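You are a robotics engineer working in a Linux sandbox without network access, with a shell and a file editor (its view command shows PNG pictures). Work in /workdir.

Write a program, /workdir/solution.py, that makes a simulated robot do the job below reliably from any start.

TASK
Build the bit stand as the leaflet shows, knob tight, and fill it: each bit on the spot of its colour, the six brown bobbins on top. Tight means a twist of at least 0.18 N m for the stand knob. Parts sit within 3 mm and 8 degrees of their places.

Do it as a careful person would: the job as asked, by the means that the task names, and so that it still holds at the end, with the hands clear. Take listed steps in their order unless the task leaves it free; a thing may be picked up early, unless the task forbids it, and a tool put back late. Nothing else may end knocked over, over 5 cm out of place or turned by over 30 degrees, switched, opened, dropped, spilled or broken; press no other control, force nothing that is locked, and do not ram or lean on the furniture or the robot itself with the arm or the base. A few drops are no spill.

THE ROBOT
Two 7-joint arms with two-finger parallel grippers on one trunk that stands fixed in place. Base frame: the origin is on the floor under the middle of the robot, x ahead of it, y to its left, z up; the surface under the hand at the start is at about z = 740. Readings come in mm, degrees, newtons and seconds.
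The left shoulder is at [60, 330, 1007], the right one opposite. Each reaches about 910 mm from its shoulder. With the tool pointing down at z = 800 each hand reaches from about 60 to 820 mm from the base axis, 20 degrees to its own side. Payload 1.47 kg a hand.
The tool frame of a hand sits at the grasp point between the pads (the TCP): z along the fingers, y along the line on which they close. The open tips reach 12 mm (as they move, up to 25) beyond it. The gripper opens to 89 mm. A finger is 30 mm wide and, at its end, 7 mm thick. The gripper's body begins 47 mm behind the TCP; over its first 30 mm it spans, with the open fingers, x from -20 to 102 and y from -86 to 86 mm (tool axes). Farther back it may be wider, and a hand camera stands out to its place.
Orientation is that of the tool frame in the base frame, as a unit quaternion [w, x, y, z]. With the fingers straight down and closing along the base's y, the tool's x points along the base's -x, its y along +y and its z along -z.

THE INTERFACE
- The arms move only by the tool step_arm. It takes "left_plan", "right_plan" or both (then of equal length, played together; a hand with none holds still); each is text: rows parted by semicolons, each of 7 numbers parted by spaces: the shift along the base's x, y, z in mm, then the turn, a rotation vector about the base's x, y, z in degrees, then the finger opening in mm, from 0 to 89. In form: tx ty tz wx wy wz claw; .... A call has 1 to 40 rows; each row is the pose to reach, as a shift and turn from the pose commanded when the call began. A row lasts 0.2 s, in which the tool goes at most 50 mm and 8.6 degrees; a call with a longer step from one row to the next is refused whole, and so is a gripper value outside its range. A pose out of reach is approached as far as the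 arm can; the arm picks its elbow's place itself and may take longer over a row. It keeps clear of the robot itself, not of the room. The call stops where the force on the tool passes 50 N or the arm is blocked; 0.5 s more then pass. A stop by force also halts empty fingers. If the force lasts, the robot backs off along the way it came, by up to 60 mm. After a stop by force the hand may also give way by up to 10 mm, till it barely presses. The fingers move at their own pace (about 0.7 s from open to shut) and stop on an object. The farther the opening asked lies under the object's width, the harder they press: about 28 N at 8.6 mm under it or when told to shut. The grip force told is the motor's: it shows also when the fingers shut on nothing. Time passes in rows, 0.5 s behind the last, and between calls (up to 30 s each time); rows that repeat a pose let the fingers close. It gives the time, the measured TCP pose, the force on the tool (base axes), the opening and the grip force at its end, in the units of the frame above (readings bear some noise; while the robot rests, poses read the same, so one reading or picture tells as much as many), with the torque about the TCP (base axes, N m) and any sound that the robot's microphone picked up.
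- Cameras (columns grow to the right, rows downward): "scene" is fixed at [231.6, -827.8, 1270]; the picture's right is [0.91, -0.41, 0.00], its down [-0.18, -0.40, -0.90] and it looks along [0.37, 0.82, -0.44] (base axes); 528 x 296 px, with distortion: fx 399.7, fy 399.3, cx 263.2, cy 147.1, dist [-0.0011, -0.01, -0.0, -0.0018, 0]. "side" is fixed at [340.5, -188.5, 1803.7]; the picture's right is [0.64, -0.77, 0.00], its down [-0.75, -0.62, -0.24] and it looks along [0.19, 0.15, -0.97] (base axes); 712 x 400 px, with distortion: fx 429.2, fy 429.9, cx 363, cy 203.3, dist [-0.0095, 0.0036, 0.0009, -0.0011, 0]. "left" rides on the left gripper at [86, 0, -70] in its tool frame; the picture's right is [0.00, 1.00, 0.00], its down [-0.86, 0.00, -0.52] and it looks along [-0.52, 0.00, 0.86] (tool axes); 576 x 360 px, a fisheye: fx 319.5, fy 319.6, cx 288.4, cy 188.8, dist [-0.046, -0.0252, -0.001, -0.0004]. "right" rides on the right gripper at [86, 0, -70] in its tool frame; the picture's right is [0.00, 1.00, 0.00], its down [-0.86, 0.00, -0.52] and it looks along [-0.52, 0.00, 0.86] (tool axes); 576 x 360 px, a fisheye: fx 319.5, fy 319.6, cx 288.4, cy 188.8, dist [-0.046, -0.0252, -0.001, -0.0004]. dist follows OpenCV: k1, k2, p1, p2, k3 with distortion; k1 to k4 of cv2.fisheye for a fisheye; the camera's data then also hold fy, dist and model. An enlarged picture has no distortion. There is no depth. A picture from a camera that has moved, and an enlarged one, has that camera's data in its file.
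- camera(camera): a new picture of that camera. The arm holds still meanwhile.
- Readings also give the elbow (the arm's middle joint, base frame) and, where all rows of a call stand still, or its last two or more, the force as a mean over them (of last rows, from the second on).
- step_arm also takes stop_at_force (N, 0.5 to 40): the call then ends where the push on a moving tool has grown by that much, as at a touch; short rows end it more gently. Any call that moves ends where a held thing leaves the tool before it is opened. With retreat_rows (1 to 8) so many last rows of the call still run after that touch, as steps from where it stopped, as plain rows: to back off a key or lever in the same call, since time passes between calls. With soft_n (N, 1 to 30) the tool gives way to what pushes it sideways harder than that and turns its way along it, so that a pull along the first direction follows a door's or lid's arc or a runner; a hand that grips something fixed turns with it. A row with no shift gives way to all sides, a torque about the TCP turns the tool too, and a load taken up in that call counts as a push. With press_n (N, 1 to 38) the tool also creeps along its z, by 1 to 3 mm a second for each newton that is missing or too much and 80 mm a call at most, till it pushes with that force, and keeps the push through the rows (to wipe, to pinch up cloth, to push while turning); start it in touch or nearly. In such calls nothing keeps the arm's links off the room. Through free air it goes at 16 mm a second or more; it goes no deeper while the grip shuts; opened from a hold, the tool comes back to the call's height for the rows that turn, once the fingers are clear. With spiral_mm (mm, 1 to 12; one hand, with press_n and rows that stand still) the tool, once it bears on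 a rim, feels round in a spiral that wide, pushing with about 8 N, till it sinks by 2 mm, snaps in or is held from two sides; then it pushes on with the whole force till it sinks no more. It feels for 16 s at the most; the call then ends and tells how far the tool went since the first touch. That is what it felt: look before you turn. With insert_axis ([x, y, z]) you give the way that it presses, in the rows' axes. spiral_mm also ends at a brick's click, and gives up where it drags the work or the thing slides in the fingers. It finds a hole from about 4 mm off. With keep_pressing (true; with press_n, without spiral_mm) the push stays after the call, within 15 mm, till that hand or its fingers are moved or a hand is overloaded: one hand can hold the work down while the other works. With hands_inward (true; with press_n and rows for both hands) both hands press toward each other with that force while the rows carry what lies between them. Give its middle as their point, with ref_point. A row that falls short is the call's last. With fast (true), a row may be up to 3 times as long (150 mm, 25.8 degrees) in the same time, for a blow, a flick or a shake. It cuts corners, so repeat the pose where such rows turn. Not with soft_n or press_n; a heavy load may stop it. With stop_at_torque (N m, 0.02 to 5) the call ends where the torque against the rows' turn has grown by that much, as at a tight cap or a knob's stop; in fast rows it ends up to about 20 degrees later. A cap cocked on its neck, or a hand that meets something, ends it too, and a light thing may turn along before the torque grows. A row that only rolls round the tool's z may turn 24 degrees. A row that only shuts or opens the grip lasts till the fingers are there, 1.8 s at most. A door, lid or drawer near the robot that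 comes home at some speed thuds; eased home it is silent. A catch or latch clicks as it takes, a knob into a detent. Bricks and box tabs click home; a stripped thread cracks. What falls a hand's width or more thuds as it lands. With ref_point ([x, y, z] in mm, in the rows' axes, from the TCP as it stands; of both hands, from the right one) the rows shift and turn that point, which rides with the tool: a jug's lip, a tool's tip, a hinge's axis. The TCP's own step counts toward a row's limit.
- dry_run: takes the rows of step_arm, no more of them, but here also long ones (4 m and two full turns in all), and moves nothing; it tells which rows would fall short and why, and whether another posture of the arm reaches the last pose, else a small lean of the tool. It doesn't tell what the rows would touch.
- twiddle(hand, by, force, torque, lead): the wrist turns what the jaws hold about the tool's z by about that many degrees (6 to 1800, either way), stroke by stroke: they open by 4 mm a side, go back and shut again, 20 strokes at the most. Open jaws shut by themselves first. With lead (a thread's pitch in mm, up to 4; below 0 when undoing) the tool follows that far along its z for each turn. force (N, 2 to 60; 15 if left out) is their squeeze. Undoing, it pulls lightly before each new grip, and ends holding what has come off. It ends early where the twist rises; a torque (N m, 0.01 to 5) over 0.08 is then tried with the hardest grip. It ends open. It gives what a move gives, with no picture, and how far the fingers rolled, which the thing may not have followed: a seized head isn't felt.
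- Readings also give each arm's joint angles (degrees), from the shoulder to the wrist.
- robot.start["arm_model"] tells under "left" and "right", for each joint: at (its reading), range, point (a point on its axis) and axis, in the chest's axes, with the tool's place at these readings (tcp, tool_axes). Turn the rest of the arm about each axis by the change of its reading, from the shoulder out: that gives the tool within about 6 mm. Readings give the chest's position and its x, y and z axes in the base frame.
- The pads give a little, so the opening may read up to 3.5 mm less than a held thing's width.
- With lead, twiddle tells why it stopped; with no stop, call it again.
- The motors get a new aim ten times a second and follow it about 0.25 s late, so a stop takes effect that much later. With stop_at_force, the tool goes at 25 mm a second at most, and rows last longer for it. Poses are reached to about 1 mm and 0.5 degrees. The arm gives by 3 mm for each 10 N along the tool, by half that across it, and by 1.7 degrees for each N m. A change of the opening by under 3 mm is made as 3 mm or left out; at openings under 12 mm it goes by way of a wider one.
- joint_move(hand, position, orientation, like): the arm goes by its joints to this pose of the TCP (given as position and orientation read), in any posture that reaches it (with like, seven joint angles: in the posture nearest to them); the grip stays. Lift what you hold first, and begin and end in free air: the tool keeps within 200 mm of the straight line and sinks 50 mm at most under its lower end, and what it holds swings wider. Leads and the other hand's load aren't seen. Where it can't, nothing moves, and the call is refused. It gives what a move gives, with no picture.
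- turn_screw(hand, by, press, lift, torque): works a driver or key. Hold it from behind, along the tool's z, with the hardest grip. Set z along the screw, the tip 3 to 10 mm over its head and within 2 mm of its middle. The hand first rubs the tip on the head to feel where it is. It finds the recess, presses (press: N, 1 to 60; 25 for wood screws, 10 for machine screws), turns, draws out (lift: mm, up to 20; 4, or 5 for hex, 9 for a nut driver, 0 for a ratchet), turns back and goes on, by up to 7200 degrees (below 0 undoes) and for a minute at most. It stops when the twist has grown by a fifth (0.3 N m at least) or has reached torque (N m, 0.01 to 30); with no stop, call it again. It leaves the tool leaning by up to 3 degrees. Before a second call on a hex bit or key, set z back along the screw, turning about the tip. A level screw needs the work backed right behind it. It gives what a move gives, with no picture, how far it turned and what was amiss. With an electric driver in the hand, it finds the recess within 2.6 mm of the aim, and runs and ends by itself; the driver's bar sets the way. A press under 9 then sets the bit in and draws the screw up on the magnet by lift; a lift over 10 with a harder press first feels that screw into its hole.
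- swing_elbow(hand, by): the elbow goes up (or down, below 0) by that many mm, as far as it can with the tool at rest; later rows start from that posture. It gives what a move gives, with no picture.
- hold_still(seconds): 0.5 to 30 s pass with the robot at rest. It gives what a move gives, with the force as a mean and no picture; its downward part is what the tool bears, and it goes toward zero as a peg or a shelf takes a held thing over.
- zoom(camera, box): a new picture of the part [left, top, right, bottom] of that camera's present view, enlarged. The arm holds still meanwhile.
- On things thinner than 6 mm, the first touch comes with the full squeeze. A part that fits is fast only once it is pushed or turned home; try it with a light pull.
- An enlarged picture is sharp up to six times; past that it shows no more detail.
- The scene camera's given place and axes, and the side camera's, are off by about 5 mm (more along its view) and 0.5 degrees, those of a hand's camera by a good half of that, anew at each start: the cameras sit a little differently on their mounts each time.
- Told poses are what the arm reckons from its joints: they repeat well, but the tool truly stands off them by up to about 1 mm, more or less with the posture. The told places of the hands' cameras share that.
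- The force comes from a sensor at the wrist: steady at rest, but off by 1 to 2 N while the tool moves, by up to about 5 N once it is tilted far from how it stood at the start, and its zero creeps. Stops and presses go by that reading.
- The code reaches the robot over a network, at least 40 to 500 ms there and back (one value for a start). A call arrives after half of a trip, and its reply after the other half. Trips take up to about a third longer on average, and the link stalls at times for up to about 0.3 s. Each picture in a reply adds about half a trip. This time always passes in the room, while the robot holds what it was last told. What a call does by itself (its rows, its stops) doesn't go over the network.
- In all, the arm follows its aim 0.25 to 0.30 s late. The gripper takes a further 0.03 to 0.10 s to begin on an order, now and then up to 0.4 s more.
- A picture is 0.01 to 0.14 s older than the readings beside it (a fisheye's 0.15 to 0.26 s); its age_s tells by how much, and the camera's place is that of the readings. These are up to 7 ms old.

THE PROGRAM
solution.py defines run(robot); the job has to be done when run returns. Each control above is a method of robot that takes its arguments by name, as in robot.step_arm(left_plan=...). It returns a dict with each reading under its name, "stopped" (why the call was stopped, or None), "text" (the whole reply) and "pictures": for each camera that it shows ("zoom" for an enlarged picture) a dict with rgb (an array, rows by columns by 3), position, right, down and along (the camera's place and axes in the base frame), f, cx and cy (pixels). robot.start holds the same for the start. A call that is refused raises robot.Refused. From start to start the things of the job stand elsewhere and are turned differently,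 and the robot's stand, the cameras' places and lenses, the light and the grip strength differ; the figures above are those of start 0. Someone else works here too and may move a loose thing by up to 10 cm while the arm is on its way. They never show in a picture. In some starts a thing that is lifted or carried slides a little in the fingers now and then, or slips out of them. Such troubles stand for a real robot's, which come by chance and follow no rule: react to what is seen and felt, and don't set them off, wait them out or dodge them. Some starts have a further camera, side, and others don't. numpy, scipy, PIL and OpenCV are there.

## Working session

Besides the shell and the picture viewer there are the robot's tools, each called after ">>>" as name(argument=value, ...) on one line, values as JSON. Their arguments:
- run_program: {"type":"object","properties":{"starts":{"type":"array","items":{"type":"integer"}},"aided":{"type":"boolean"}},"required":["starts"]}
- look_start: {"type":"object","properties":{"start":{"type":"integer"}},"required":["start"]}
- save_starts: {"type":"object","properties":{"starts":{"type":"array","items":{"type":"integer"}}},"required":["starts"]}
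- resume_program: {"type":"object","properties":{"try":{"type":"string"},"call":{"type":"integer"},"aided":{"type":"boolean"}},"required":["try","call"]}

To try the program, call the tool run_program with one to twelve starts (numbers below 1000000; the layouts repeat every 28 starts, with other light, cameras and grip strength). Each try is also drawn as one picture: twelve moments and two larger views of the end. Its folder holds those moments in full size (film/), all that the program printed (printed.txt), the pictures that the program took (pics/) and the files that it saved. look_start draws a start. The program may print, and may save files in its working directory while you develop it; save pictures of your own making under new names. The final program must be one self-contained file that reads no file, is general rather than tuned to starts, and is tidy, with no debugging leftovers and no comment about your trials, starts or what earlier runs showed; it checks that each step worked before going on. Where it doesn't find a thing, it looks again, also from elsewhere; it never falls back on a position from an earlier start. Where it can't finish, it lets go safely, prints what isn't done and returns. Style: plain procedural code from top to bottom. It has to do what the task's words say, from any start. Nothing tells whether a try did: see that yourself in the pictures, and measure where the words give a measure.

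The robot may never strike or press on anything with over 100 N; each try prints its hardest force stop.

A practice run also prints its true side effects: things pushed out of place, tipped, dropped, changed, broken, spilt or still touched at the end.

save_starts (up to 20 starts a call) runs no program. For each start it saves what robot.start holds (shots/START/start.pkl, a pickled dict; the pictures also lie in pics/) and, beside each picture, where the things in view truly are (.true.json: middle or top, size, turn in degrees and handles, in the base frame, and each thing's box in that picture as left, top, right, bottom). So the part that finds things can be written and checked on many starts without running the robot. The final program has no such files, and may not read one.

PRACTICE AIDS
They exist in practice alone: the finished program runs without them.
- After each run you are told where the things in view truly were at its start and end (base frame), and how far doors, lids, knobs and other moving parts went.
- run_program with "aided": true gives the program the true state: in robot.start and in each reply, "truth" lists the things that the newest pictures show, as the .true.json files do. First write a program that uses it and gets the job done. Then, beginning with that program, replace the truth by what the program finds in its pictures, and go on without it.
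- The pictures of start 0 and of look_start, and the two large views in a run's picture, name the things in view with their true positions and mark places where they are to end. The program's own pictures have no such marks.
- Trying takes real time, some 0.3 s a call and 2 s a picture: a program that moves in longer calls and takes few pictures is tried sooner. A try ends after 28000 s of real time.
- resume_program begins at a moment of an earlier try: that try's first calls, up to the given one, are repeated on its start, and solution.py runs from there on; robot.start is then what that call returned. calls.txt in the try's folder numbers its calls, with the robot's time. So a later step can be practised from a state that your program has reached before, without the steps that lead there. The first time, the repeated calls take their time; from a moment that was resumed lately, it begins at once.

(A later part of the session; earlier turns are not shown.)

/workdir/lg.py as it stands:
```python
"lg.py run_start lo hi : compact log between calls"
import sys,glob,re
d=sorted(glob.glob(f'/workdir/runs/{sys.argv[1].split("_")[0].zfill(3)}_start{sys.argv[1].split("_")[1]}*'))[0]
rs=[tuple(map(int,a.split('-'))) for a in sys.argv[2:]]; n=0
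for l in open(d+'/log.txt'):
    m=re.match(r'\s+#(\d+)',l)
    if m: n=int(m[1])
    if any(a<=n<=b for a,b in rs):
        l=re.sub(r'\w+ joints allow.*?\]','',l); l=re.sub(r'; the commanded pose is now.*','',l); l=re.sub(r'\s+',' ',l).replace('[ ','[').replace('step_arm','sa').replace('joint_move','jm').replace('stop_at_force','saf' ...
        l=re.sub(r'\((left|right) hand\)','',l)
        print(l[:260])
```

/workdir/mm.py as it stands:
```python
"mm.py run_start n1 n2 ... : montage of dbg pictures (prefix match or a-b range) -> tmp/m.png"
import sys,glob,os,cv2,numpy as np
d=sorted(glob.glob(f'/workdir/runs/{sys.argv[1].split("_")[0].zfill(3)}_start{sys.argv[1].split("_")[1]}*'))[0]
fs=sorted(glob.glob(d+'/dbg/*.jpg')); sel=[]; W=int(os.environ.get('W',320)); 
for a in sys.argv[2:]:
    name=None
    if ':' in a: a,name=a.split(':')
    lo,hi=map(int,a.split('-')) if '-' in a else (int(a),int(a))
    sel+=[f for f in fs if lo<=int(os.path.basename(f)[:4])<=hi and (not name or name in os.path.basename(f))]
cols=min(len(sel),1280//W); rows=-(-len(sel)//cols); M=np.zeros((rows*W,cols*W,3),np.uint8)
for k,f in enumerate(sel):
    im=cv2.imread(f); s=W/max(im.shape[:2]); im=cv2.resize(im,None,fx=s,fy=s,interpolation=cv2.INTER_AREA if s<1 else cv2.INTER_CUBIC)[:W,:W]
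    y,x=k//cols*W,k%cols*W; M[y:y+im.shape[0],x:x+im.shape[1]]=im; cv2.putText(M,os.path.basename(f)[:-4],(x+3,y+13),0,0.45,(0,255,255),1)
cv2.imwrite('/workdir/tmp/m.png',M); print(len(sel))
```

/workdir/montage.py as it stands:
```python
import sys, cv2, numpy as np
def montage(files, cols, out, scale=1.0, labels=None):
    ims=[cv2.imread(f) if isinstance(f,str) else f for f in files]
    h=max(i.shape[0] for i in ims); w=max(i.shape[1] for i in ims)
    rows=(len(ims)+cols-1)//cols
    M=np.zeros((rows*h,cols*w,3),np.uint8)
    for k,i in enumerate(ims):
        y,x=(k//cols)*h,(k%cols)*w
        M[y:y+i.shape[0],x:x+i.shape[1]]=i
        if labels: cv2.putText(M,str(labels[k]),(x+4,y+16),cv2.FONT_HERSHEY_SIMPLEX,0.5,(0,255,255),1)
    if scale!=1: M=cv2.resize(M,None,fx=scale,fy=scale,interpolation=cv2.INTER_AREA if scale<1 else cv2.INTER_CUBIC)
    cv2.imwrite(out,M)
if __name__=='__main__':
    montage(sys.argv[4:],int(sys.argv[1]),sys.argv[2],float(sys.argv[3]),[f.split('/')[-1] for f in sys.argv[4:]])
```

View /workdir/runs/021_start7/film.png

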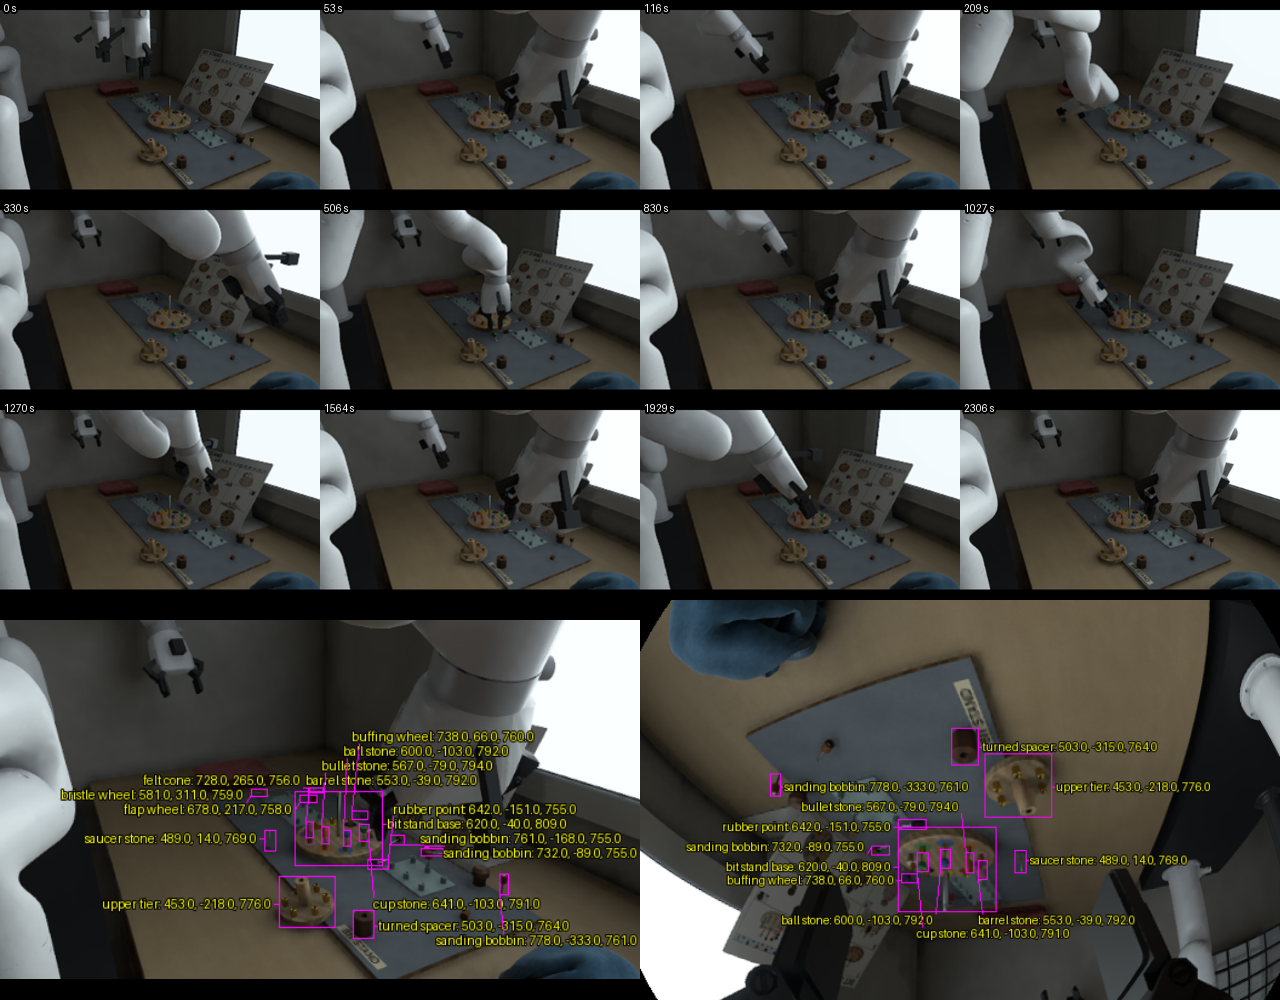

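```bash
cd /workdir && python lg.py 21_7 135-260 | grep -E "stock|===|grey|seat" | cut -c1-250; cat off.py
```

```text
 stock 3.6s black86@631,-150,756/-0.0 brown79@746,-84,756/-0.0 brown79@751,-157,756/0.0 brown75@720,9,756/0.0 green72@580,-149,759/0.2 orange66@684,82,760/0.2 purple64@745,52,761/-0.0 pink55@628,58,758/0.0 
 stock 9.5s tier87@450,-217,794/1.0 black81@631,-150,758/-0.3 brown81@665,-360,756/-0.0 white80@725,275,757/-0.3 brown78@783,-329,748/-1.0 pink78@629,58,758/0.1 brown77@720,9,756/0.1 purple77@745,52,761/0.1 yellow76@598,307,761/-0.0 orange75@685,84,7
 stock 2.2s brown78@720,8,756/-0.0 black78@632,-151,759/0.2 brown75@746,-84,756/-0.0 brown68@751,-156,757/-1.0 
 stock 3.3s tier96@450,-217,794/1.0 
grey bit: no loose grey part is in sight 
=== grey bit call 195 t357 real 394 cpu 41 
 stock 9.2s black86@631,-150,756/-0.0 tier86@450,-217,794/1.0 white81@725,275,757/-0.3 brown81@665,-360,756/-0.0 yellow81@597,307,761/0.0 pink80@629,58,758/0.1 brown78@720,10,757/0.2 brown78@751,-157,756/0.0 orange75@685,84,758/-0.3 purple75@745,52,7
 stock 3.5s brown77@720,8,758/-0.3 brown76@746,-83,756/-0.0 black72@631,-148,759/0.1 brown67@751,-156,757/-1.0 
 stock 4.3s spacer62@503,-314,765/1.0 
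 stock 3.5s black83@631,-150,756/-0.0 
 stock 3.5s tier93@450,-218,794/1.0 
grey bit: no loose grey part is in sight 
=== green bit call 262 t474 real 544 cpu 64 
"offline helpers"
import pickle,numpy as np,cv2,time
import main as M
from main import *
from montage import montage
np.set_printoptions(precision=2,suppress=True,linewidth=200)
def fake(s=0):
    st=pickle.load(open(f'/workdir/shots/{s}/start.pkl','rb')); connect(Record(start=st,Refused=KeyError)); return st
def rgb_of(view,g=0.7): return np.clip((np.clip(np.exp(view.image)-12,0,255)[...,::-1]/255.)**g*255,0,255).astype(np.uint8).copy()
def draw(view,shape,p,R,im=None,col=(0,255,0),screens=()):
    if im is None: im=rgb_of(view)
    X,N=outline(view,shape,p,R,screens)
    for u,v in project(view,X): cv2.circle(im,(int(round(u)),int(round(v))),0,col,-1)
    return im

import glob,json,re
from PIL import Image
def rundir(tag): return sorted(glob.glob(f'/workdir/runs/{tag.split("_")[0].zfill(3)}_start{tag.split("_")[1]}*'))[0]
def restore(tag,n):
    d=rundir(tag); ks=sorted(int(f.split('/')[-1][:-4]) for f in glob.glob(d+'/state/*.pkl')); k=max([k for k in ks if k<=n] or ks[:1])
    w,r=pickle.load(open(f'{d}/state/{k}.pkl','rb')); vars(world).update(w); vars(rig).update(r)
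def picture(tag,n,hand,width):
    zs=[int(l.split()[0]) for l in open(rundir(tag)+'/calls.txt') if l.split()[-1]=='zoom']; fs=sorted(glob.glob(rundir(tag)+'/pics/*_zoom.json'),key=lambda f:int(f.split('/')[-1].split('_')[0]))
    f=fs[zs.index(n-(tag[:2]=='12')*sum(int(k)<n for k in re.findall(r'#(\d+) \w+ REFUSED',open(rundir(tag)+'/log.txt').read())))][:-5]; pic=json.load(open(f+'.json')); pic['rgb']=np.array(Image.open(f+'.png').convert('RGB'))
    rig.readings[hand+'_grip_width']=width; v=view_of(pic,hand); v.n=n; return v
def nums(s): return np.array(s.split(),float)
def sheet(ims,W=320,labels=None,out='/workdir/tmp/m.png'):
    ims=[cv2.resize(im,None,fx=W/max(im.shape[:2]),fy=W/max(im.shape[:2]),interpolation=cv2.INTER_AREA) for im in ims]; montage(ims,min(len(ims),1280//W),out,1,labels)
```

```bash
cd /workdir && W=420 python mm.py 21_7 124-128 140-165
```

```text
10
```

View /workdir/tmp/m.png

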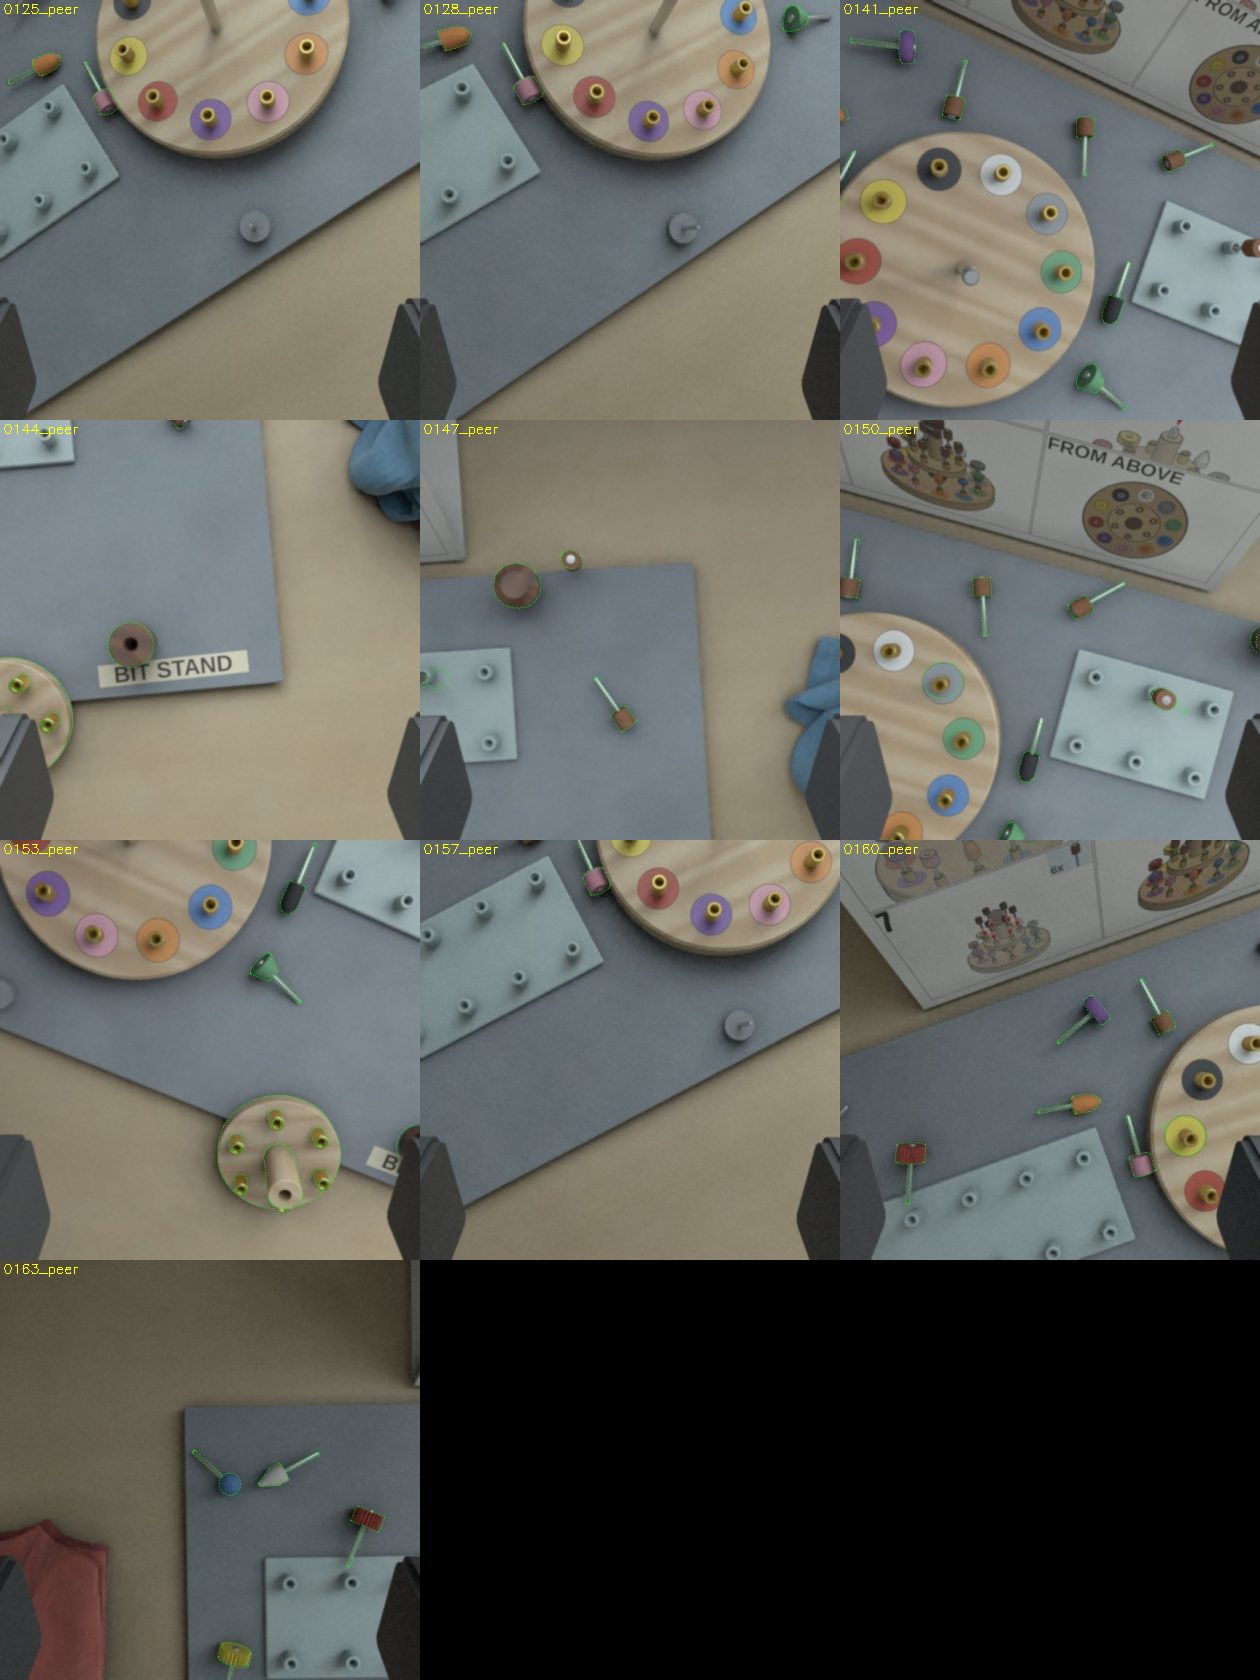

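```bash
cd /workdir && python lg.py 21_11 100-210 | grep -E "stock|===|green|seat" | cut -c1-230; python lg.py 21_11 770-843 | grep -E "stock|===|green|seat" | cut -c1-230; W=320 python mm.py 21_11 103-125 770-812:peer
```

```text
 seat grey (array([-0.69, 0.16, -0.09]), 0.67) 
=== green bit call 103 t172 real 206 cpu 16 
 stock 6.5s tier93@556,-160,795/1.0 yellow84@709,383,760/0.0 blue82@753,333,756/-0.0 brown81@744,-68,755/0.1 black80@607,239,759/0.0 brown80@757,81,758/0.2 brown79@744,-137,755/-0.0 brown78@658,-295,755/0.0 pink77@731,191,758/-0.4
 stock 1.6s black79@606,239,759/-0.0 
 stock 1.3s black79@607,239,759/-0.0 
 stock 1.0s brown74@623,-96,755/-0.0 brown72@745,-68,755/-0.0 
 stock 1.3s black78@607,239,759/-0.0 
 stock 4.1s red80@600,354,759/0.0 yellow75@709,385,760/-0.0 
 stock 1.5s black75@607,238,759/-0.1 
 stock 1.7s black77@607,239,759/-0.0 
 stock 1.4s black79@607,239,759/-0.0 
 stock 1.6s black78@607,239,759/-0.0 
green bit: no loose green part is in sight 
=== green bit call 203 t320 real 379 cpu 37 
 stock 1.8s black80@607,239,759/-0.0 
green bit: no loose green part is in sight 
=== green bit call 775 t1282 real 1487 cpu 155 
 stock 9.3s tier91@556,-160,795/1.0 black84@606,238,760/-0.2 purple82@744,142,760/0.0 yellow81@709,384,760/-0.0 brown78@623,-96,755/-0.0 brown78@762,-253,755/0.0 red78@598,354,759/-0.0 brown77@758,82,755/0.1 brown74@745,-136,755/0
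 stock 2.3s black79@606,238,759/-0.0 
 stock 1.9s black79@607,239,759/-0.0 green56@594,164,762/0.2 
 plan_fitting 0.7s <kind=green p=[594.39 164.43 761.71] R=[-0.58 -0.79 0.2 ] score=0.56> [[left, right], [right, <kind=green p=[-11. 0. 21.] R=[-0.57 0. -0.82] lean=35 station=0.00>, [588.28 160.74 784.32], z[0.47 0.51 -0.72]]] 
 grip <kind=green p=[-10.83 0.08 20.65] R=[-0.57 -0.04 -0.82] lean=35 station=0.00 hand=right> 
 grip <kind=green p=[-10.82 -0.04 20.66] R=[-0.57 -0.04 -0.82] lean=35 station=0.00 hand=right> 
 grip <kind=green p=[-10.75 0.03 20.73] R=[-0.57 -0.03 -0.82] lean=35 station=0.00 hand=right> 
 seat green (array([-0.01, -0.32, -0.56]), 0.78) 
=== purple bit call 843 t1398 real 1601 cpu 168 
19
```

View /workdir/tmp/m.png

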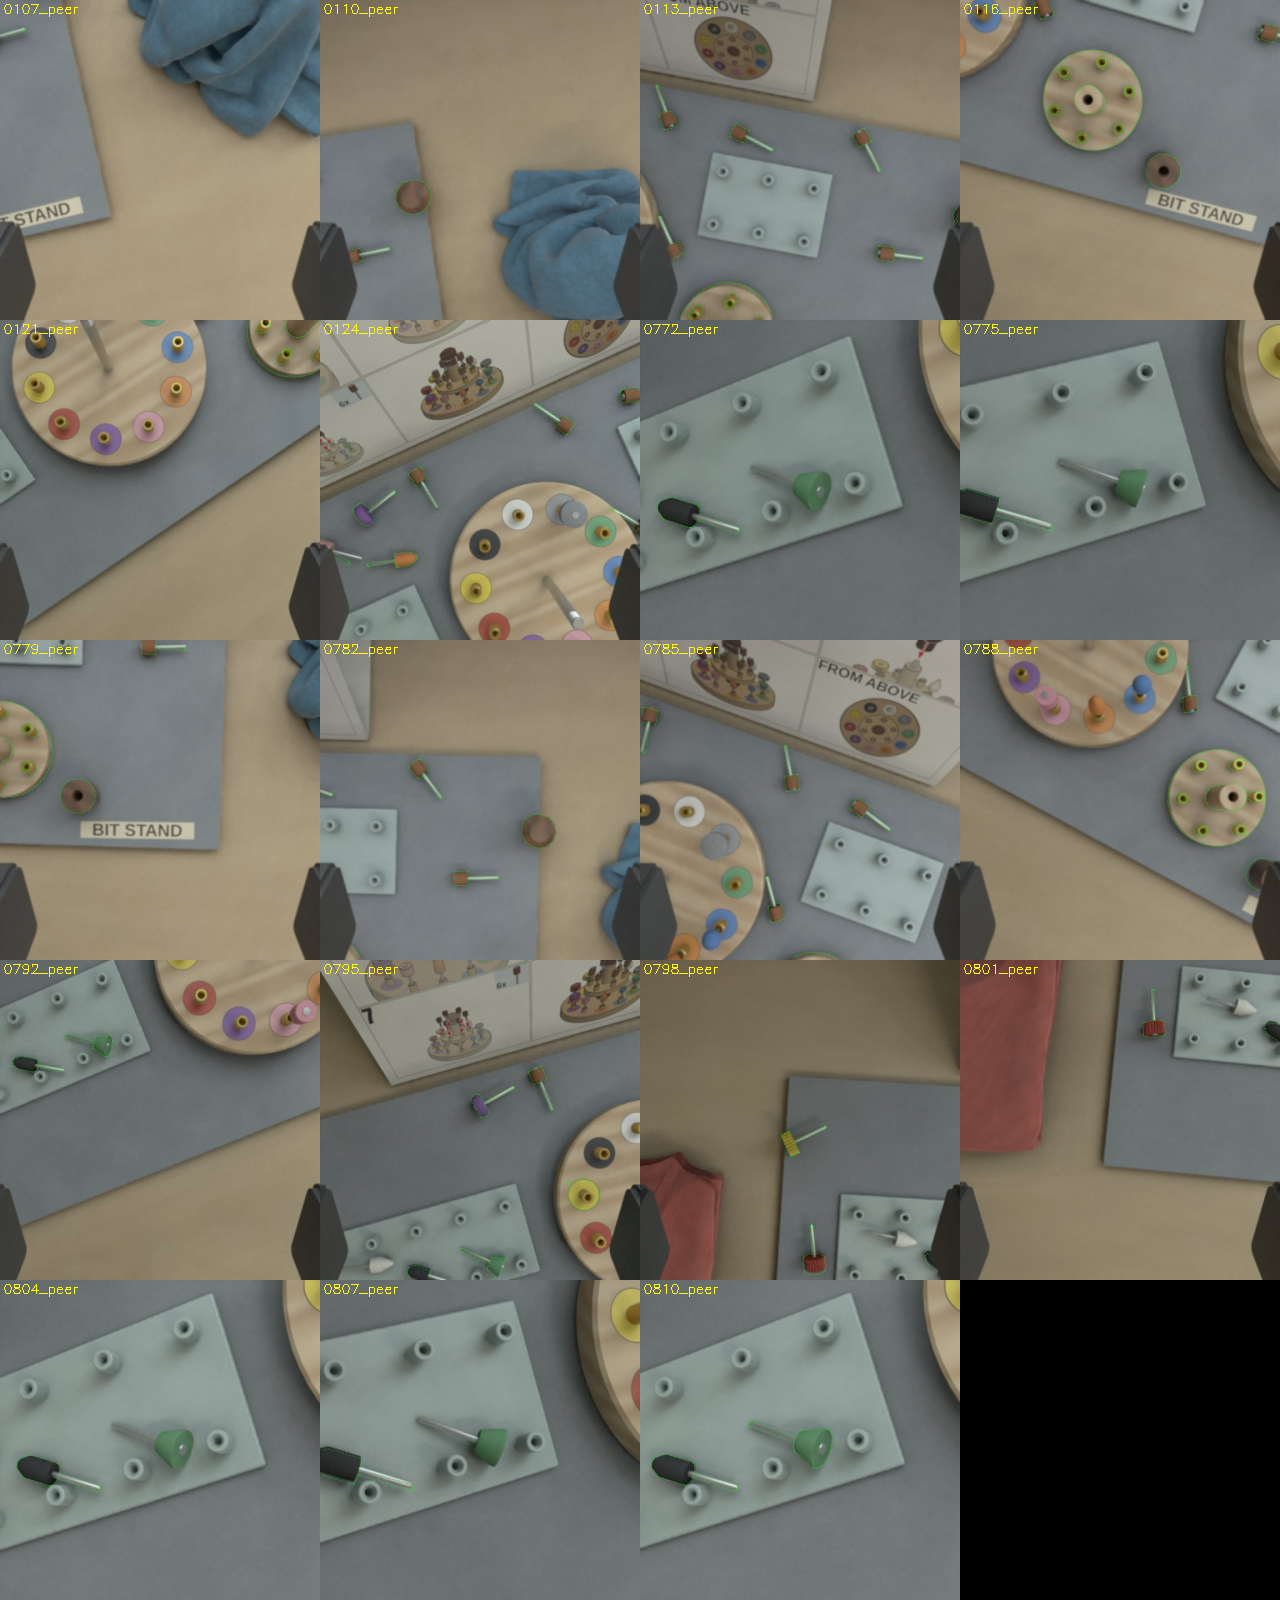

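```bash
cd /workdir && python lg.py 21_13 385-453 | cut -c1-220
```

```text
 #385 sa l9 {'saf': 2} t757 p[432.5 284.8 771. ] w18.5 g28.4 F[0.3 -0.4 0.6] M0.05 J[13 5 -12 152 79 27 -132] STOP row 9 : touch; the commanded pose now lies on the row's line, as far along as the tool got 
 #386 sa l3 t759 p[432.5 284.8 771. ] w25.2 g0.0 F[0.1 -0.7 0.7] M0.08 J[13 5 -12 152 79 27 -132] 
 #387 sa l6 t761 p[431.3 284.5 975.1] w25.2 g0.0 F[0.2 -0.6 0.4] M0.05 J[2 -29 -8 149 31 50 -82] 
=== red bit call 387 t761 real 888 cpu 44 
 #388 sa l3 t763 p[432.5 284.6 974.5] w88.9 g0.1 F[0.2 -0.8 0.5] M0.09 J[3 -29 -8 149 31 50 -82] 
 #389 jm l t764 p[390.2 276.6 988.3] w88.9 g0.0 F[0.7 -0.8 0.6] M0.05 J[6 -43 -6 156 17 50 -76] 
 #392 jm l t767 p[414.3 340.6 985.3] w88.9 g0.0 F[0.5 -0.8 0.2] M0.09 J[-3 -42 -6 158 20 41 -24] 
 stock 0.9s red80@435,281,751/0.0 
 plan_fitting 0.4s <kind=red p=[434.54 281.41 751.02] R=[0.51 -0.86 0. ] score=0.80> [[left, right], [left, <kind=red p=[-9. 0. 17.] R=[-0.42 0. -0.91] lean=25 station=0.00>, [440.46 271.49 766.4 ], z[-0.46 0.78 -0.43]]]
 #395 sa l3 t771 p[414.3 340.4 985.5] w24.7 g0.1 F[0.2 -0.7 0.6] M0.1 J[-3 -42 -6 158 20 41 -24] 
 #396 jm l t776 p[440.3 270.8 975.4] w24.7 g0.0 F[0.4 -0.4 0.1] M0.02 J[32 26 -4 94 -30 116 150] 
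 #397 sa l6 {'saf': 5} t783 p[440.9 272.4 798.1] w24.7 g0.0 F[0.1 -0.3 0. ] M-0.02 J[31 43 -4 98 -27 98 158] 
 fit hover_over n[399] d[0.78 -0.73 0. ] t[1.72 1.03 -0.3 ] s0.67 
 fit hover_over n[399] d[0. 0. 0.] t[0.01 0.01 0. ] s0.67 
 #400 sa l1 t786 p[441.9 270.2 798. ] w24.7 g0.1 F[0. -0.3 -0.1] M-0.01 J[31 45 -4 96 -27 100 159] 
 #401 sa l12 {'saf': 3} t789 p[441.4 269.8 765.9] w24.7 g0.0 F[0.1 -0.1 0.3] M0.02 J[30 49 -3 94 -27 98 161] 
 #402 sa l3 t790 p[441.3 269.8 765.8] w18.5 g27.4 F[0.1 -0.4 0.3] M-0.01 J[30 49 -3 94 -27 98 161] 
 #403 sa l2 t791 p[440.9 269.6 815.7] w18.5 g27.7 F[0.2 -0.2 -0.1] M0.01 J[31 43 -4 96 -28 102 158] 
 fit check_grip n[405] d[0.33 -0.27 -0.15] t[0.53 0.77 0.84] s0.66 
 fit check_grip n[405] d[-0.17 0.45 -2.6 ] t[-0.25 -0.16 0.44] s0.76 
 grip <kind=red p=[-9.11 0.14 16.97] R=[-0.43 0.01 -0.9 ] lean=25 station=0.00 hand=left> 
 #406 sa l6 t794 p[441.1 270.1 975.4] w18.5 g28.3 F[0.2 -0.5 -0.3] M-0.01 J[34 28 -6 93 -30 118 149] 
 #407 jm l t796 p[543.5 160.4 987. ] w18.5 g28.1 F[0.1 0.3 0.4] M0.02 J[23 34 -1 65 -6 108 104] 
 #408 jm l t798 p[635.8 89. 975. ] w18.5 g27.6 F[0.2 0.1 0.6] M0.0 J[12 48 5 47 18 98 59] 
 #409 sa l6 {'saf': 5} t803 p[660.4 84.1 873.1] w18.5 g28.3 F[0.4 -0.4 0.2] M-0.04 J[12 57 5 47 18 89 56] 
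 fit side_view n[412] d[-2.1 0.84 0.38] t[0. 0. 0.] s0.48 
 fit check_grip n[411] d[-0.2 0.04 0.39] t[0.74 -1.04 -0.26] s0.77 
 fit check_grip n[411] d[-2.73 -2.33 -0.7 ] t[-0.4 -0.03 -0. ] s0.85 
 fit check_grip n[412] d[1.13 1.03 -2.1 ] t[-1.63 1.75 -0.02] s0.74 
 fit check_grip n[411, 412] d[-0.06 0.37 0.09] t[-0.89 -0.29 0.05] s0.61 
 grip <kind=red p=[-9.39 -0.02 16.67] R=[-0.45 0. -0.89] lean=25 station=0.00 hand=left> 
 fit sight_stand n[411] d[0.27 0.28 -0.53] t[0. 0. -0.2] s0.80 
 #413 sa l1 {'saf': 4} t807 p[660.2 83.2 836.7] w18.5 g28.2 F[0. -0.3 0.4] M-0.02 J[12 58 5 51 18 85 54] 
 fit check_grip n[415] d[0.02 0. -0.04] t[-0.02 0.12 -0.92] s0.68 
 fit check_grip n[415] d[2.03 1.94 0.83] t[0.93 -0.92 0.01] s0.70 
 grip <kind=red p=[-9.36 -0.01 16.7 ] R=[-0.45 0. -0.89] lean=25 station=0.00 hand=left> 
 fit sight_stand n[411, 415] d[0.16 0.13 0.38] t[0. 0. -0.04] s0.76 
 fit sight_socket n[415] d[-0.2 -0.15 0.37] t[0. 0. 0.] s0.70 
 #416 sa l1 t809 p[661. 83.8 835.6] w18.5 g27.3 F[0.1 -0.1 0.4] M-0.01 J[12 58 5 51 18 85 54] 
 #417 sa l34 {'saf': 9, 'soft_n': 1.5} t817 p[660.7 83.4 831.7] w18.5 g28.5 F[0.1 -0.1 0.7] M0.01 J[12 59 5 51 18 85 54] 
 sunk [0.01 0.07 -0.61] 
 #418 sa l2 t818 p[660.4 84.1 872.7] w18.5 g28.3 F[0. -0.1 0.2] M0.01 J[12 57 5 47 18 90 56] 
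 fit side_view n[421] d[-2.12 0.82 0.29] t[0. 0. 0.] s0.49 
 fit check_grip n[420] d[-0.05 0.04 0.04] t[0.15 -0.38 -0. ] s0.77 
 fit check_grip n[420] d[2.8 2.78 1.23] t[1.83 -2.11 0.01] s0.77 
 fit check_grip n[421] d[1.23 1.12 -1.94] t[-2.26 2.43 -0.02] s0.73 
 fit check_grip n[420, 421] d[-0.24 0.12 0.19] t[-0.51 -0.54 -0.05] s0.63 
 grip <kind=red p=[-9.39 -0.07 16.67] R=[-0.46 0. -0.89] lean=25 station=0.00 hand=left> 
 fit sight_stand n[420] d[-0.13 -0.21 -0.54] t[0. 0. 0.03] s0.80 
 #422 sa l1 {'saf': 4} t822 p[660.7 82.9 836.2] w18.5 g27.9 F[0. -0.1 0.2] M0.01 J[12 59 5 50 18 85 54] 
 fit check_grip n[424] d[0.07 -0.06 -0.04] t[-0.06 0.43 -0.46] s0.67 
 fit check_grip n[424] d[2.23 2.03 0.88] t[0.9 -0.53 0.01] s0.69 
 grip <kind=red p=[-9.36 0.02 16.7 ] R=[-0.45 0.01 -0.89] lean=25 station=0.00 hand=left> 
 fit sight_stand n[420, 424] d[0. 0.01 0.22] t[0. 0. 0.1] s0.76 
 fit sight_socket n[424] d[-0.06 -0.16 0.24] t[0. 0. 0.] s0.69 
 #425 sa l1 t824 p[660.2 83.3 834.4] w18.5 g27.6 F[-0.5 -0.3 -0.1] M0.01 J[12 59 5 51 18 85 54] 
 #426 sa l1 t825 p[661.5 84.2 834.6] w18.5 g28.0 F[0.1 0. 0.3] M-0.01 J[12 59 5 50 18 85 54] 
 #427 sa l33 {'saf': 9, 'soft_n': 1.5} t832 p[661.3 84.2 831.6] w18.5 g27.9 F[-0.3 0. 2.8] M0.01 J[12 59 5 50 18 85 54] 
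 sunk [-0.75 -0.93 -0.83] 
 #428 sa l2 t833 p[660.8 84. 871. ] w18.5 g28.2 F[-0.4 -0.2 -0.3] M0.01 J[12 58 5 47 18 90 56] 
 fit side_view n[431] d[-2.31 1.02 0.81] t[0. 0. 0.] s0.51 
 fit check_grip n[430] d[-0.05 0.05 -0. ] t[0.32 -0.69 -0.01] s0.80 
 fit check_grip n[430] d[0.94 0.97 0.43] t[0.64 -0.87 0. ] s0.80 
 fit check_grip n[431] d[0.74 0.66 -1.97] t[-2.42 2.6 -0.03] s0.73 
 fit check_grip n[430, 431] d[-0.33 -0.16 0.42] t[-0.36 -0.23 -0.05] s0.64 
 grip <kind=red p=[-9.36 -0.06 16.7 ] R=[-0.46 0. -0.89] lean=25 station=0.00 hand=left> 
 fit sight_stand n[430] d[0.32 0.01 -0.55] t[0. 0. -0.1] s0.80 
 #432 sa l1 {'saf': 4} t837 p[661.7 83.5 835.9] w18.5 g27.6 F[-0.2 -0.1 0.1] M0.01 J[12 61 5 46 18 88 54] 
 fit check_grip n[434] d[0.04 -0.05 0.01] t[-0.36 0.66 0.13] s0.69 
 fit check_grip n[434] d[4. 3.77 1.53] t[1.4 -1.21 0. ] s0.69 
 grip <kind=red p=[-9.36 0.01 16.69] R=[-0.45 0. -0.89] lean=25 station=0.00 hand=left> 
 fit sight_stand n[430, 434] d[0.04 0.29 0.37] t[0. 0. -0.03] s0.76 
 fit sight_socket n[434] d[-0.21 -0.12 0.38] t[0. 0. 0.] s0.71 
 #435 sa l1 t839 p[664. 86.2 835.5] w18.5 g27.9 F[-0.2 -0.2 0.1] M0.01 J[11 62 5 45 18 89 54] 
 #436 sa l1 t840 p[663.4 84.9 834.2] w18.5 g27.9 F[0.1 -0.1 0.5] M0.0 J[12 62 5 45 18 88 54] 
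 #437 sa l32 {'saf': 9, 'soft_n': 1.5} t847 p[662.7 85.4 830.9] w18.5 g28.4 F[0.5 -0.3 2.7] M0.02 J[11 62 5 46 18 88 54] 
 sunk [-0.74 -1. -0.28] 
 #438 sa l2 t848 p[661.6 84.9 871.7] w18.5 g28.3 F[-0.2 -0.1 0.2] M0.0 J[11 60 6 42 18 93 56] 
 fit side_view n[441] d[-1.96 0.8 0.43] t[0. 0. 0.] s0.53 
 fit check_grip n[440] d[-0.08 0.05 0.08] t[-0.2 -0.12 -0.01] s0.77 
 fit check_grip n[440] d[-2.35 -2.11 -0.78] t[-1.37 1. 0.01] s0.85 
 fit check_grip n[441] d[0.93 0.85 -1.89] t[-1.99 2.14 -0.01] s0.73 
 fit check_grip n[440, 441] d[-0.19 0.11 0.14] t[-0.6 -0.31 0.02] s0.65 
 grip <kind=red p=[-9.42 -0.08 16.63] R=[-0.45 0. -0.89] lean=25 station=0.00 hand=left> 
 fit sight_stand n[440] d[-0.28 -0.17 -0.45] t[0. 0. 0.03] s0.80 
 #442 sa l1 {'saf': 4} t852 p[662.7 84.5 836. ] w18.5 g28.8 F[-0.1 0.2 0.3] M0.02 J[12 62 5 46 18 88 54] 
 fit check_grip n[444] d[0.1 -0.07 -0.06] t[0.2 0.24 0.16] s0.68 
 fit check_grip n[444] d[3.14 2.86 1.1 ] t[1.67 -1.31 0. ] s0.69 
 grip <kind=red p=[-9.37 0.04 16.68] R=[-0.45 0.01 -0.89] lean=25 station=0.00 hand=left> 
 fit sight_stand n[440, 444] d[-0.07 0.05 0. ] t[0. 0. -0.04] s0.76 
 fit sight_socket n[444] d[-0.16 -0.12 0.33] t[0. 0. 0.] s0.72 
 #445 sa l1 t855 p[661. 83. 834.3] w18.5 g27.7 F[-0.1 0. 0. ] M0.01 J[12 61 5 47 18 88 54] 
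 #446 sa l33 {'saf': 9, 'soft_n': 1.5} t862 p[659.9 83.1 825.8] w18.5 g28.1 F[-0.3 0.2 0.7] M0.03 J[12 61 5 48 18 86 54] 
 sunk [1.82 1.01 4.54] 
 #447 sa l12 {'saf': 9, 'soft_n': 1.5} t865 p[659.8 83. 821.3] w18.5 g27.8 F[-1.9 -1.1 0.7] M0.02 J[12 61 6 48 19 86 54] 
 sunk [2.05 1.26 8.96] 
 #448 sa l9 {'saf': 9, 'soft_n': 1.5} t867 p[659.6 83.3 818.1] w18.5 g28.3 F[-0.8 -0.7 1.3] M0.02 J[11 62 6 48 19 86 53] STOP row 9 : touch; the commanded pose now lies on the row's line, as far along as the tool got 
 sunk [2.37 1.2 12.07] 
 #449 sa l3 t869 p[659.5 83.3 818.1] w25.2 g0.0 F[-0.2 0.3 0.1] M0.04 J[11 62 6 48 19 86 53] 
 #450 sa l1 t870 p[659.5 83.8 841.8] w25.2 g0.0 F[-0.2 0.3 0.3] M0.03 J[11 60 6 47 19 88 54] 
 seat red (array([-3.07, -1.59, 0.07]), 0.72) 
 #453 sa l6 t874 p[631.4 90.5 974.9] w25.2 g0.0 F[-0.1 0.4 0.4] M0.02 J[10 48 6 46 19 100 59] 
=== yellow bit call 453 t874 real 1031 cpu 47 
```

```bash
cd /workdir && python lg.py 21_13 835-900 | cut -c1-220
```

```text
 #835 sa r9 {'saf': 2} t1743 p[617.5 -260. 778.9] w12.7 g27.9 F[1.4 0.4 1.6] M0.1 J[-4 43 3 88 23 68 -135] STOP row 9 : touch; the commanded pose now lies on the row's line, as far along as the tool got 
 #836 sa r3 t1744 p[617.4 -260. 778.9] w17.7 g0.0 F[1.1 0.2 1.6] M0.11 J[-4 43 3 88 23 68 -135] 
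 #837 sa r6 t1746 p[617.1 -259.7 974.9] w17.7 g0.0 F[1. 0.3 0.9] M0.09 J[-6 31 5 75 21 90 -126] 
=== brown bobbin call 837 t1746 real 2353 cpu 80 
 #838 sa r3 t1748 p[617.4 -259.5 975.3] w88.4 g0.0 F[1.1 0.3 1.1] M0.09 J[-6 31 5 75 21 91 -126] 
 #839 jm r t1750 p[572. -321.1 980.3] w88.4 g0.0 F[1.6 0.7 0.6] M0.01 J[0 -10 -1 138 41 22 -37] 
 #842 jm r t1754 p[561.2 -226. 980.6] w88.4 g0.1 F[1.1 0.2 0.1] M-0.03 J[9 -10 4 138 -39 21 36] 
 stock 0.4s brown81@617,-258,757/-0.0 brown75@683,-197,757/0.0 
 plan_fitting 0.4s <kind=brown p=[617.49 -258.28 756.54] R=[-0.5 0.87 -0.02] score=0.81> [[right], [right, <kind=brown p=[-11. 0. 18.5] R=[-0.42 0. -0.91] lean=25 station=0.00>, [611.23 -247.45 774.06], z[0.46 -0.79 -0.4
 #845 sa r3 t1758 p[561. -225.9 980.4] w17.9 g0.0 F[1.2 0.6 -0.5] M-0.07 J[9 -10 4 138 -39 21 36] 
 #846 jm r t1760 p[597.9 -232.8 991. ] w17.9 g0.1 F[0.4 0.7 -1.2] M-0.08 J[9 2 13 121 -55 48 81] 
 #847 jm r t1762 p[611.7 -247.6 975.3] w17.9 g0.2 F[-1. 1.8 -1.9] M0.0 J[35 18 -5 111 -70 74 126] 
 #848 sa r6 {'saf': 5} t1769 p[610.6 -247. 806.1] w17.9 g0.0 F[-0.8 1.7 -1.7] M-0.02 J[35 38 -6 109 -74 67 144] 
 fit hover_over n[850] d[-1.31 0.85 0. ] t[1.52 0.87 -0.4 ] s0.77 
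 fit hover_over n[850] d[0. 0. 0.] t[0.01 0.01 -0.07] s0.77 
 #851 sa r1 t1771 p[610.1 -247.3 806.6] w17.9 g0.1 F[-0.6 1.6 -1.9] M-0.04 J[34 37 -5 109 -73 66 143] 
 #852 sa r12 {'saf': 3} t1774 p[610.3 -246.9 774.3] w17.9 g0.1 F[-0.8 1.8 -1.8] M-0.01 J[34 42 -6 107 -74 66 146] 
 #853 sa r3 t1776 p[610.3 -247. 774.3] w12.5 g27.5 F[-0.8 1.7 -1.9] M-0.01 J[34 42 -6 107 -74 66 146] 
 #854 sa r2 t1777 p[609.6 -247.7 824.2] w12.5 g27.5 F[-0.6 1.5 -2. ] M-0.04 J[34 35 -6 110 -72 67 141] 
 fit check_grip n[856] d[-0.34 0.25 -0.12] t[1.29 -2.37 0.31] s0.82 
 fit check_grip n[856] d[-0.14 -0.06 -1.14] t[-0.37 -0.21 0.32] s0.83 
 grip <kind=brown p=[-11.13 0.17 18.22] R=[-0.42 0.01 -0.91] lean=25 station=0.00 hand=right> 
 #857 sa r6 t1780 p[610.5 -247.2 975.3] w12.5 g27.8 F[-0.8 1.6 -1.9] M-0.02 J[35 18 -5 110 -68 74 125] 
 #858 jm r t1782 p[657.6 -145.1 987.5] w12.5 g27.6 F[0.2 0.4 -1.4] M-0.03 J[24 33 2 70 -24 81 109] 
 #859 jm r t1784 p[685.2 -15.6 974.9] w12.5 g27.7 F[1.5 0.2 0.9] M0.1 J[16 54 6 38 20 86 93] 
 #860 sa r6 {'saf': 5} t1786 p[701. -10. 944.1] w12.5 g27.5 F[1.4 0.4 1. ] M0.1 J[16 65 10 24 16 89 94] right hand out of reach, approached as far as the arm can: row 4 (row 4: the arm is stretched; short by 11.0 mm and 
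brown bobbin: the right hand did not get where it was sent 
 #861 sa r6 t1788 p[688.7 -14.1 975.4] w12.5 g27.6 F[1.4 0.2 1.1] M0.1 J[10 57 24 37 5 86 97] 
 #862 jm REFUSED it found no way there; nothing moved 
 #862 jm r t1790 p[669.7 33.1 987.3] w12.5 g28.0 F[1.7 0.4 1.4] M0.13 J[14 36 15 73 19 55 35] 
 #863 jm r t1792 p[644.3 -56.4 980.6] w12.5 g28.2 F[1.7 0.5 0.9] M0.09 J[18 14 6 111 33 23 -29] 
 #866 jm r t1796 p[599. 25.9 980.3] w12.5 g28.1 F[1.8 0.5 0. ] M-0.01 J[40 14 -5 110 -33 24 28] 
 fit find_base n[865, 868] d[-0.21 -0.73 0. ] t[0. 0. 0.28] s0.55 
 fit find_base n[865, 868] d[0.01 -0.01 0. ] t[0. 0. 0.02] s0.75 
 fit find_stand n[865, 868] d[-0.1 0.21 -0.28] t[0. 0. -0.27] s0.72 
 #869 jm REFUSED it found no way there; nothing moved 
 #869 jm r t1800 p[691.4 -9.7 996.9] w12.5 g27.6 F[1.3 0.4 0.1] M0.0 J[29 33 -1 72 -6 55 60] 
 #870 jm r t1802 p[685.6 -14.8 975. ] w12.5 g27.7 F[1.7 0.3 1.3] M0.12 J[16 55 6 37 20 87 93] 
 #871 sa r6 {'saf': 5} t1804 p[697.4 -10.8 953.1] w12.5 g28.0 F[1.4 0.3 1.2] M0.1 J[16 65 9 22 17 91 94] right hand out of reach, approached as far as the arm can: row 3 (row 3: the arm is stretched; short by 11.0 mm and
brown bobbin: the right hand did not get where it was sent 
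 #872 sa r6 t1805 p[689.1 -13.6 975.6] w12.5 g27.8 F[1.3 0.3 0.9] M0.09 J[11 58 23 33 5 88 97] 
 #873 jm REFUSED it found no way there; nothing moved 
 #873 jm r t1808 p[672. 36.1 989.2] w12.5 g28.8 F[1.6 0.6 1.2] M0.11 J[15 36 15 72 18 55 35] 
 #874 jm r t1810 p[644.7 -54.8 980.2] w12.5 g27.6 F[1.9 0.6 1.2] M0.1 J[18 14 6 110 31 24 -27] 
 #877 jm r t1813 p[599.7 26.6 981. ] w12.5 g28.4 F[1.7 0.4 0.4] M0.0 J[39 14 -5 110 -32 24 28] 
 fit find_base n[876, 879] d[0.19 0.69 0. ] t[0. 0. 0.24] s0.55 
 fit find_base n[876, 879] d[0.02 -0.05 0. ] t[0. 0. 0.07] s0.75 
 fit find_stand n[876, 879] d[-0.1 0.34 -0.7 ] t[0. 0. -0.13] s0.72 
 #880 jm REFUSED it found no way there; nothing moved 
 #880 jm r t1817 p[692. -9.6 996.9] w12.5 g28.4 F[1.3 0.4 0.3] M0.0 J[28 33 0 72 -6 55 60] 
 #881 jm r t1820 p[686.3 -15.3 975.2] w12.5 g28.4 F[1.4 0.3 1.2] M0.1 J[16 55 7 38 20 87 93] 
 #882 sa r6 {'saf': 5} t1821 p[698. -12. 953.7] w12.5 g27.6 F[1.1 0.1 1.6] M0.08 J[16 69 11 16 15 94 96] right hand out of reach, approached as far as the arm can: row 3 (row 3: the arm is stretched; short by 11.0 mm and
brown bobbin: the right hand did not get where it was sent 
 #883 sa r6 t1824 p[689.5 -14.6 975. ] w12.5 g28.0 F[1. 0.3 1. ] M0.08 J[14 56 12 35 15 87 94] 
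 #884 jm r t1825 p[643.1 -80.6 985.5] w12.5 g28.2 F[0.1 0.7 -1. ] M-0.04 J[31 32 2 73 -29 77 109] 
 #885 jm r t1827 p[576.9 -130.4 974.8] w12.5 g28.0 F[-0.3 1.5 -1.4] M-0.13 J[44 13 -2 117 -74 68 125] 
 #886 sa r6 {'saf': 5} t1835 p[578.1 -131.4 789.8] w12.5 g27.4 F[-0.2 1.7 -1.5] M-0.15 J[45 36 -5 114 -82 62 147] 
 #887 sa r9 {'saf': 2} t1838 p[578. -131.1 774.3] w12.5 g28.0 F[-0.1 1.5 -1.1] M-0.14 J[45 39 -5 113 -83 61 148] STOP row 9 : touch; the commanded pose now lies on the row's line, as far along as the tool got 
 #888 sa r3 t1839 p[578.1 -131.1 774.3] w17.7 g0.1 F[-0.1 1.5 -0.9] M-0.13 J[45 39 -5 113 -83 61 148] 
 #889 sa r6 t1841 p[577.3 -132. 974.8] w17.7 g0.0 F[-0.1 1.6 -1.6] M-0.16 J[45 13 -4 117 -74 67 125] 
 #890 jm r t1843 p[522.4 -399.3 1006.2] w17.7 g0.0 F[0.3 0.5 -1.2] M-0.01 J[21 0 -18 112 -24 73 94] 
 #891 jm r t1845 p[449.9 -495. 1014.6] w17.7 g0.0 F[1.4 0.2 1. ] M0.09 J[-30 -5 -6 116 25 79 64] 
 #892 jm l t1847 p[603. 0.4 980.1] w88.9 g0.1 F[0.8 -0.9 0.9] M0.14 J[36 12 -4 113 -31 22 27] 
 #895 jm l t1851 p[640.6 73.7 980.4] w88.9 g0.1 F[0.6 -0.6 0.8] M0.09 J[17 12 6 114 30 22 -27] 
 fit find_base n[894, 897] d[0.11 -0.31 0. ] t[0. 0. 0.08] s0.57 
 fit find_base n[894, 897] d[-0.01 0.02 0. ] t[0. 0. -0.04] s0.79 
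 fit find_stand n[894, 897] d[-0.09 0.32 -0.18] t[0. 0. 0.24] s0.79 
=== brown bobbin call 897 t1852 real 2454 cpu 83 
 #898 jm l t1855 p[639.5 -2.1 981.6] w88.9 g0.1 F[0.6 -1. 0.8] M0.18 J[38 18 -7 106 -37 24 30] 
```

```bash
cd /workdir && W=320 python mm.py 21_13 440-452 470-500:sight_socket 560-582:peer 629-635 740-790
```

```text
22
```

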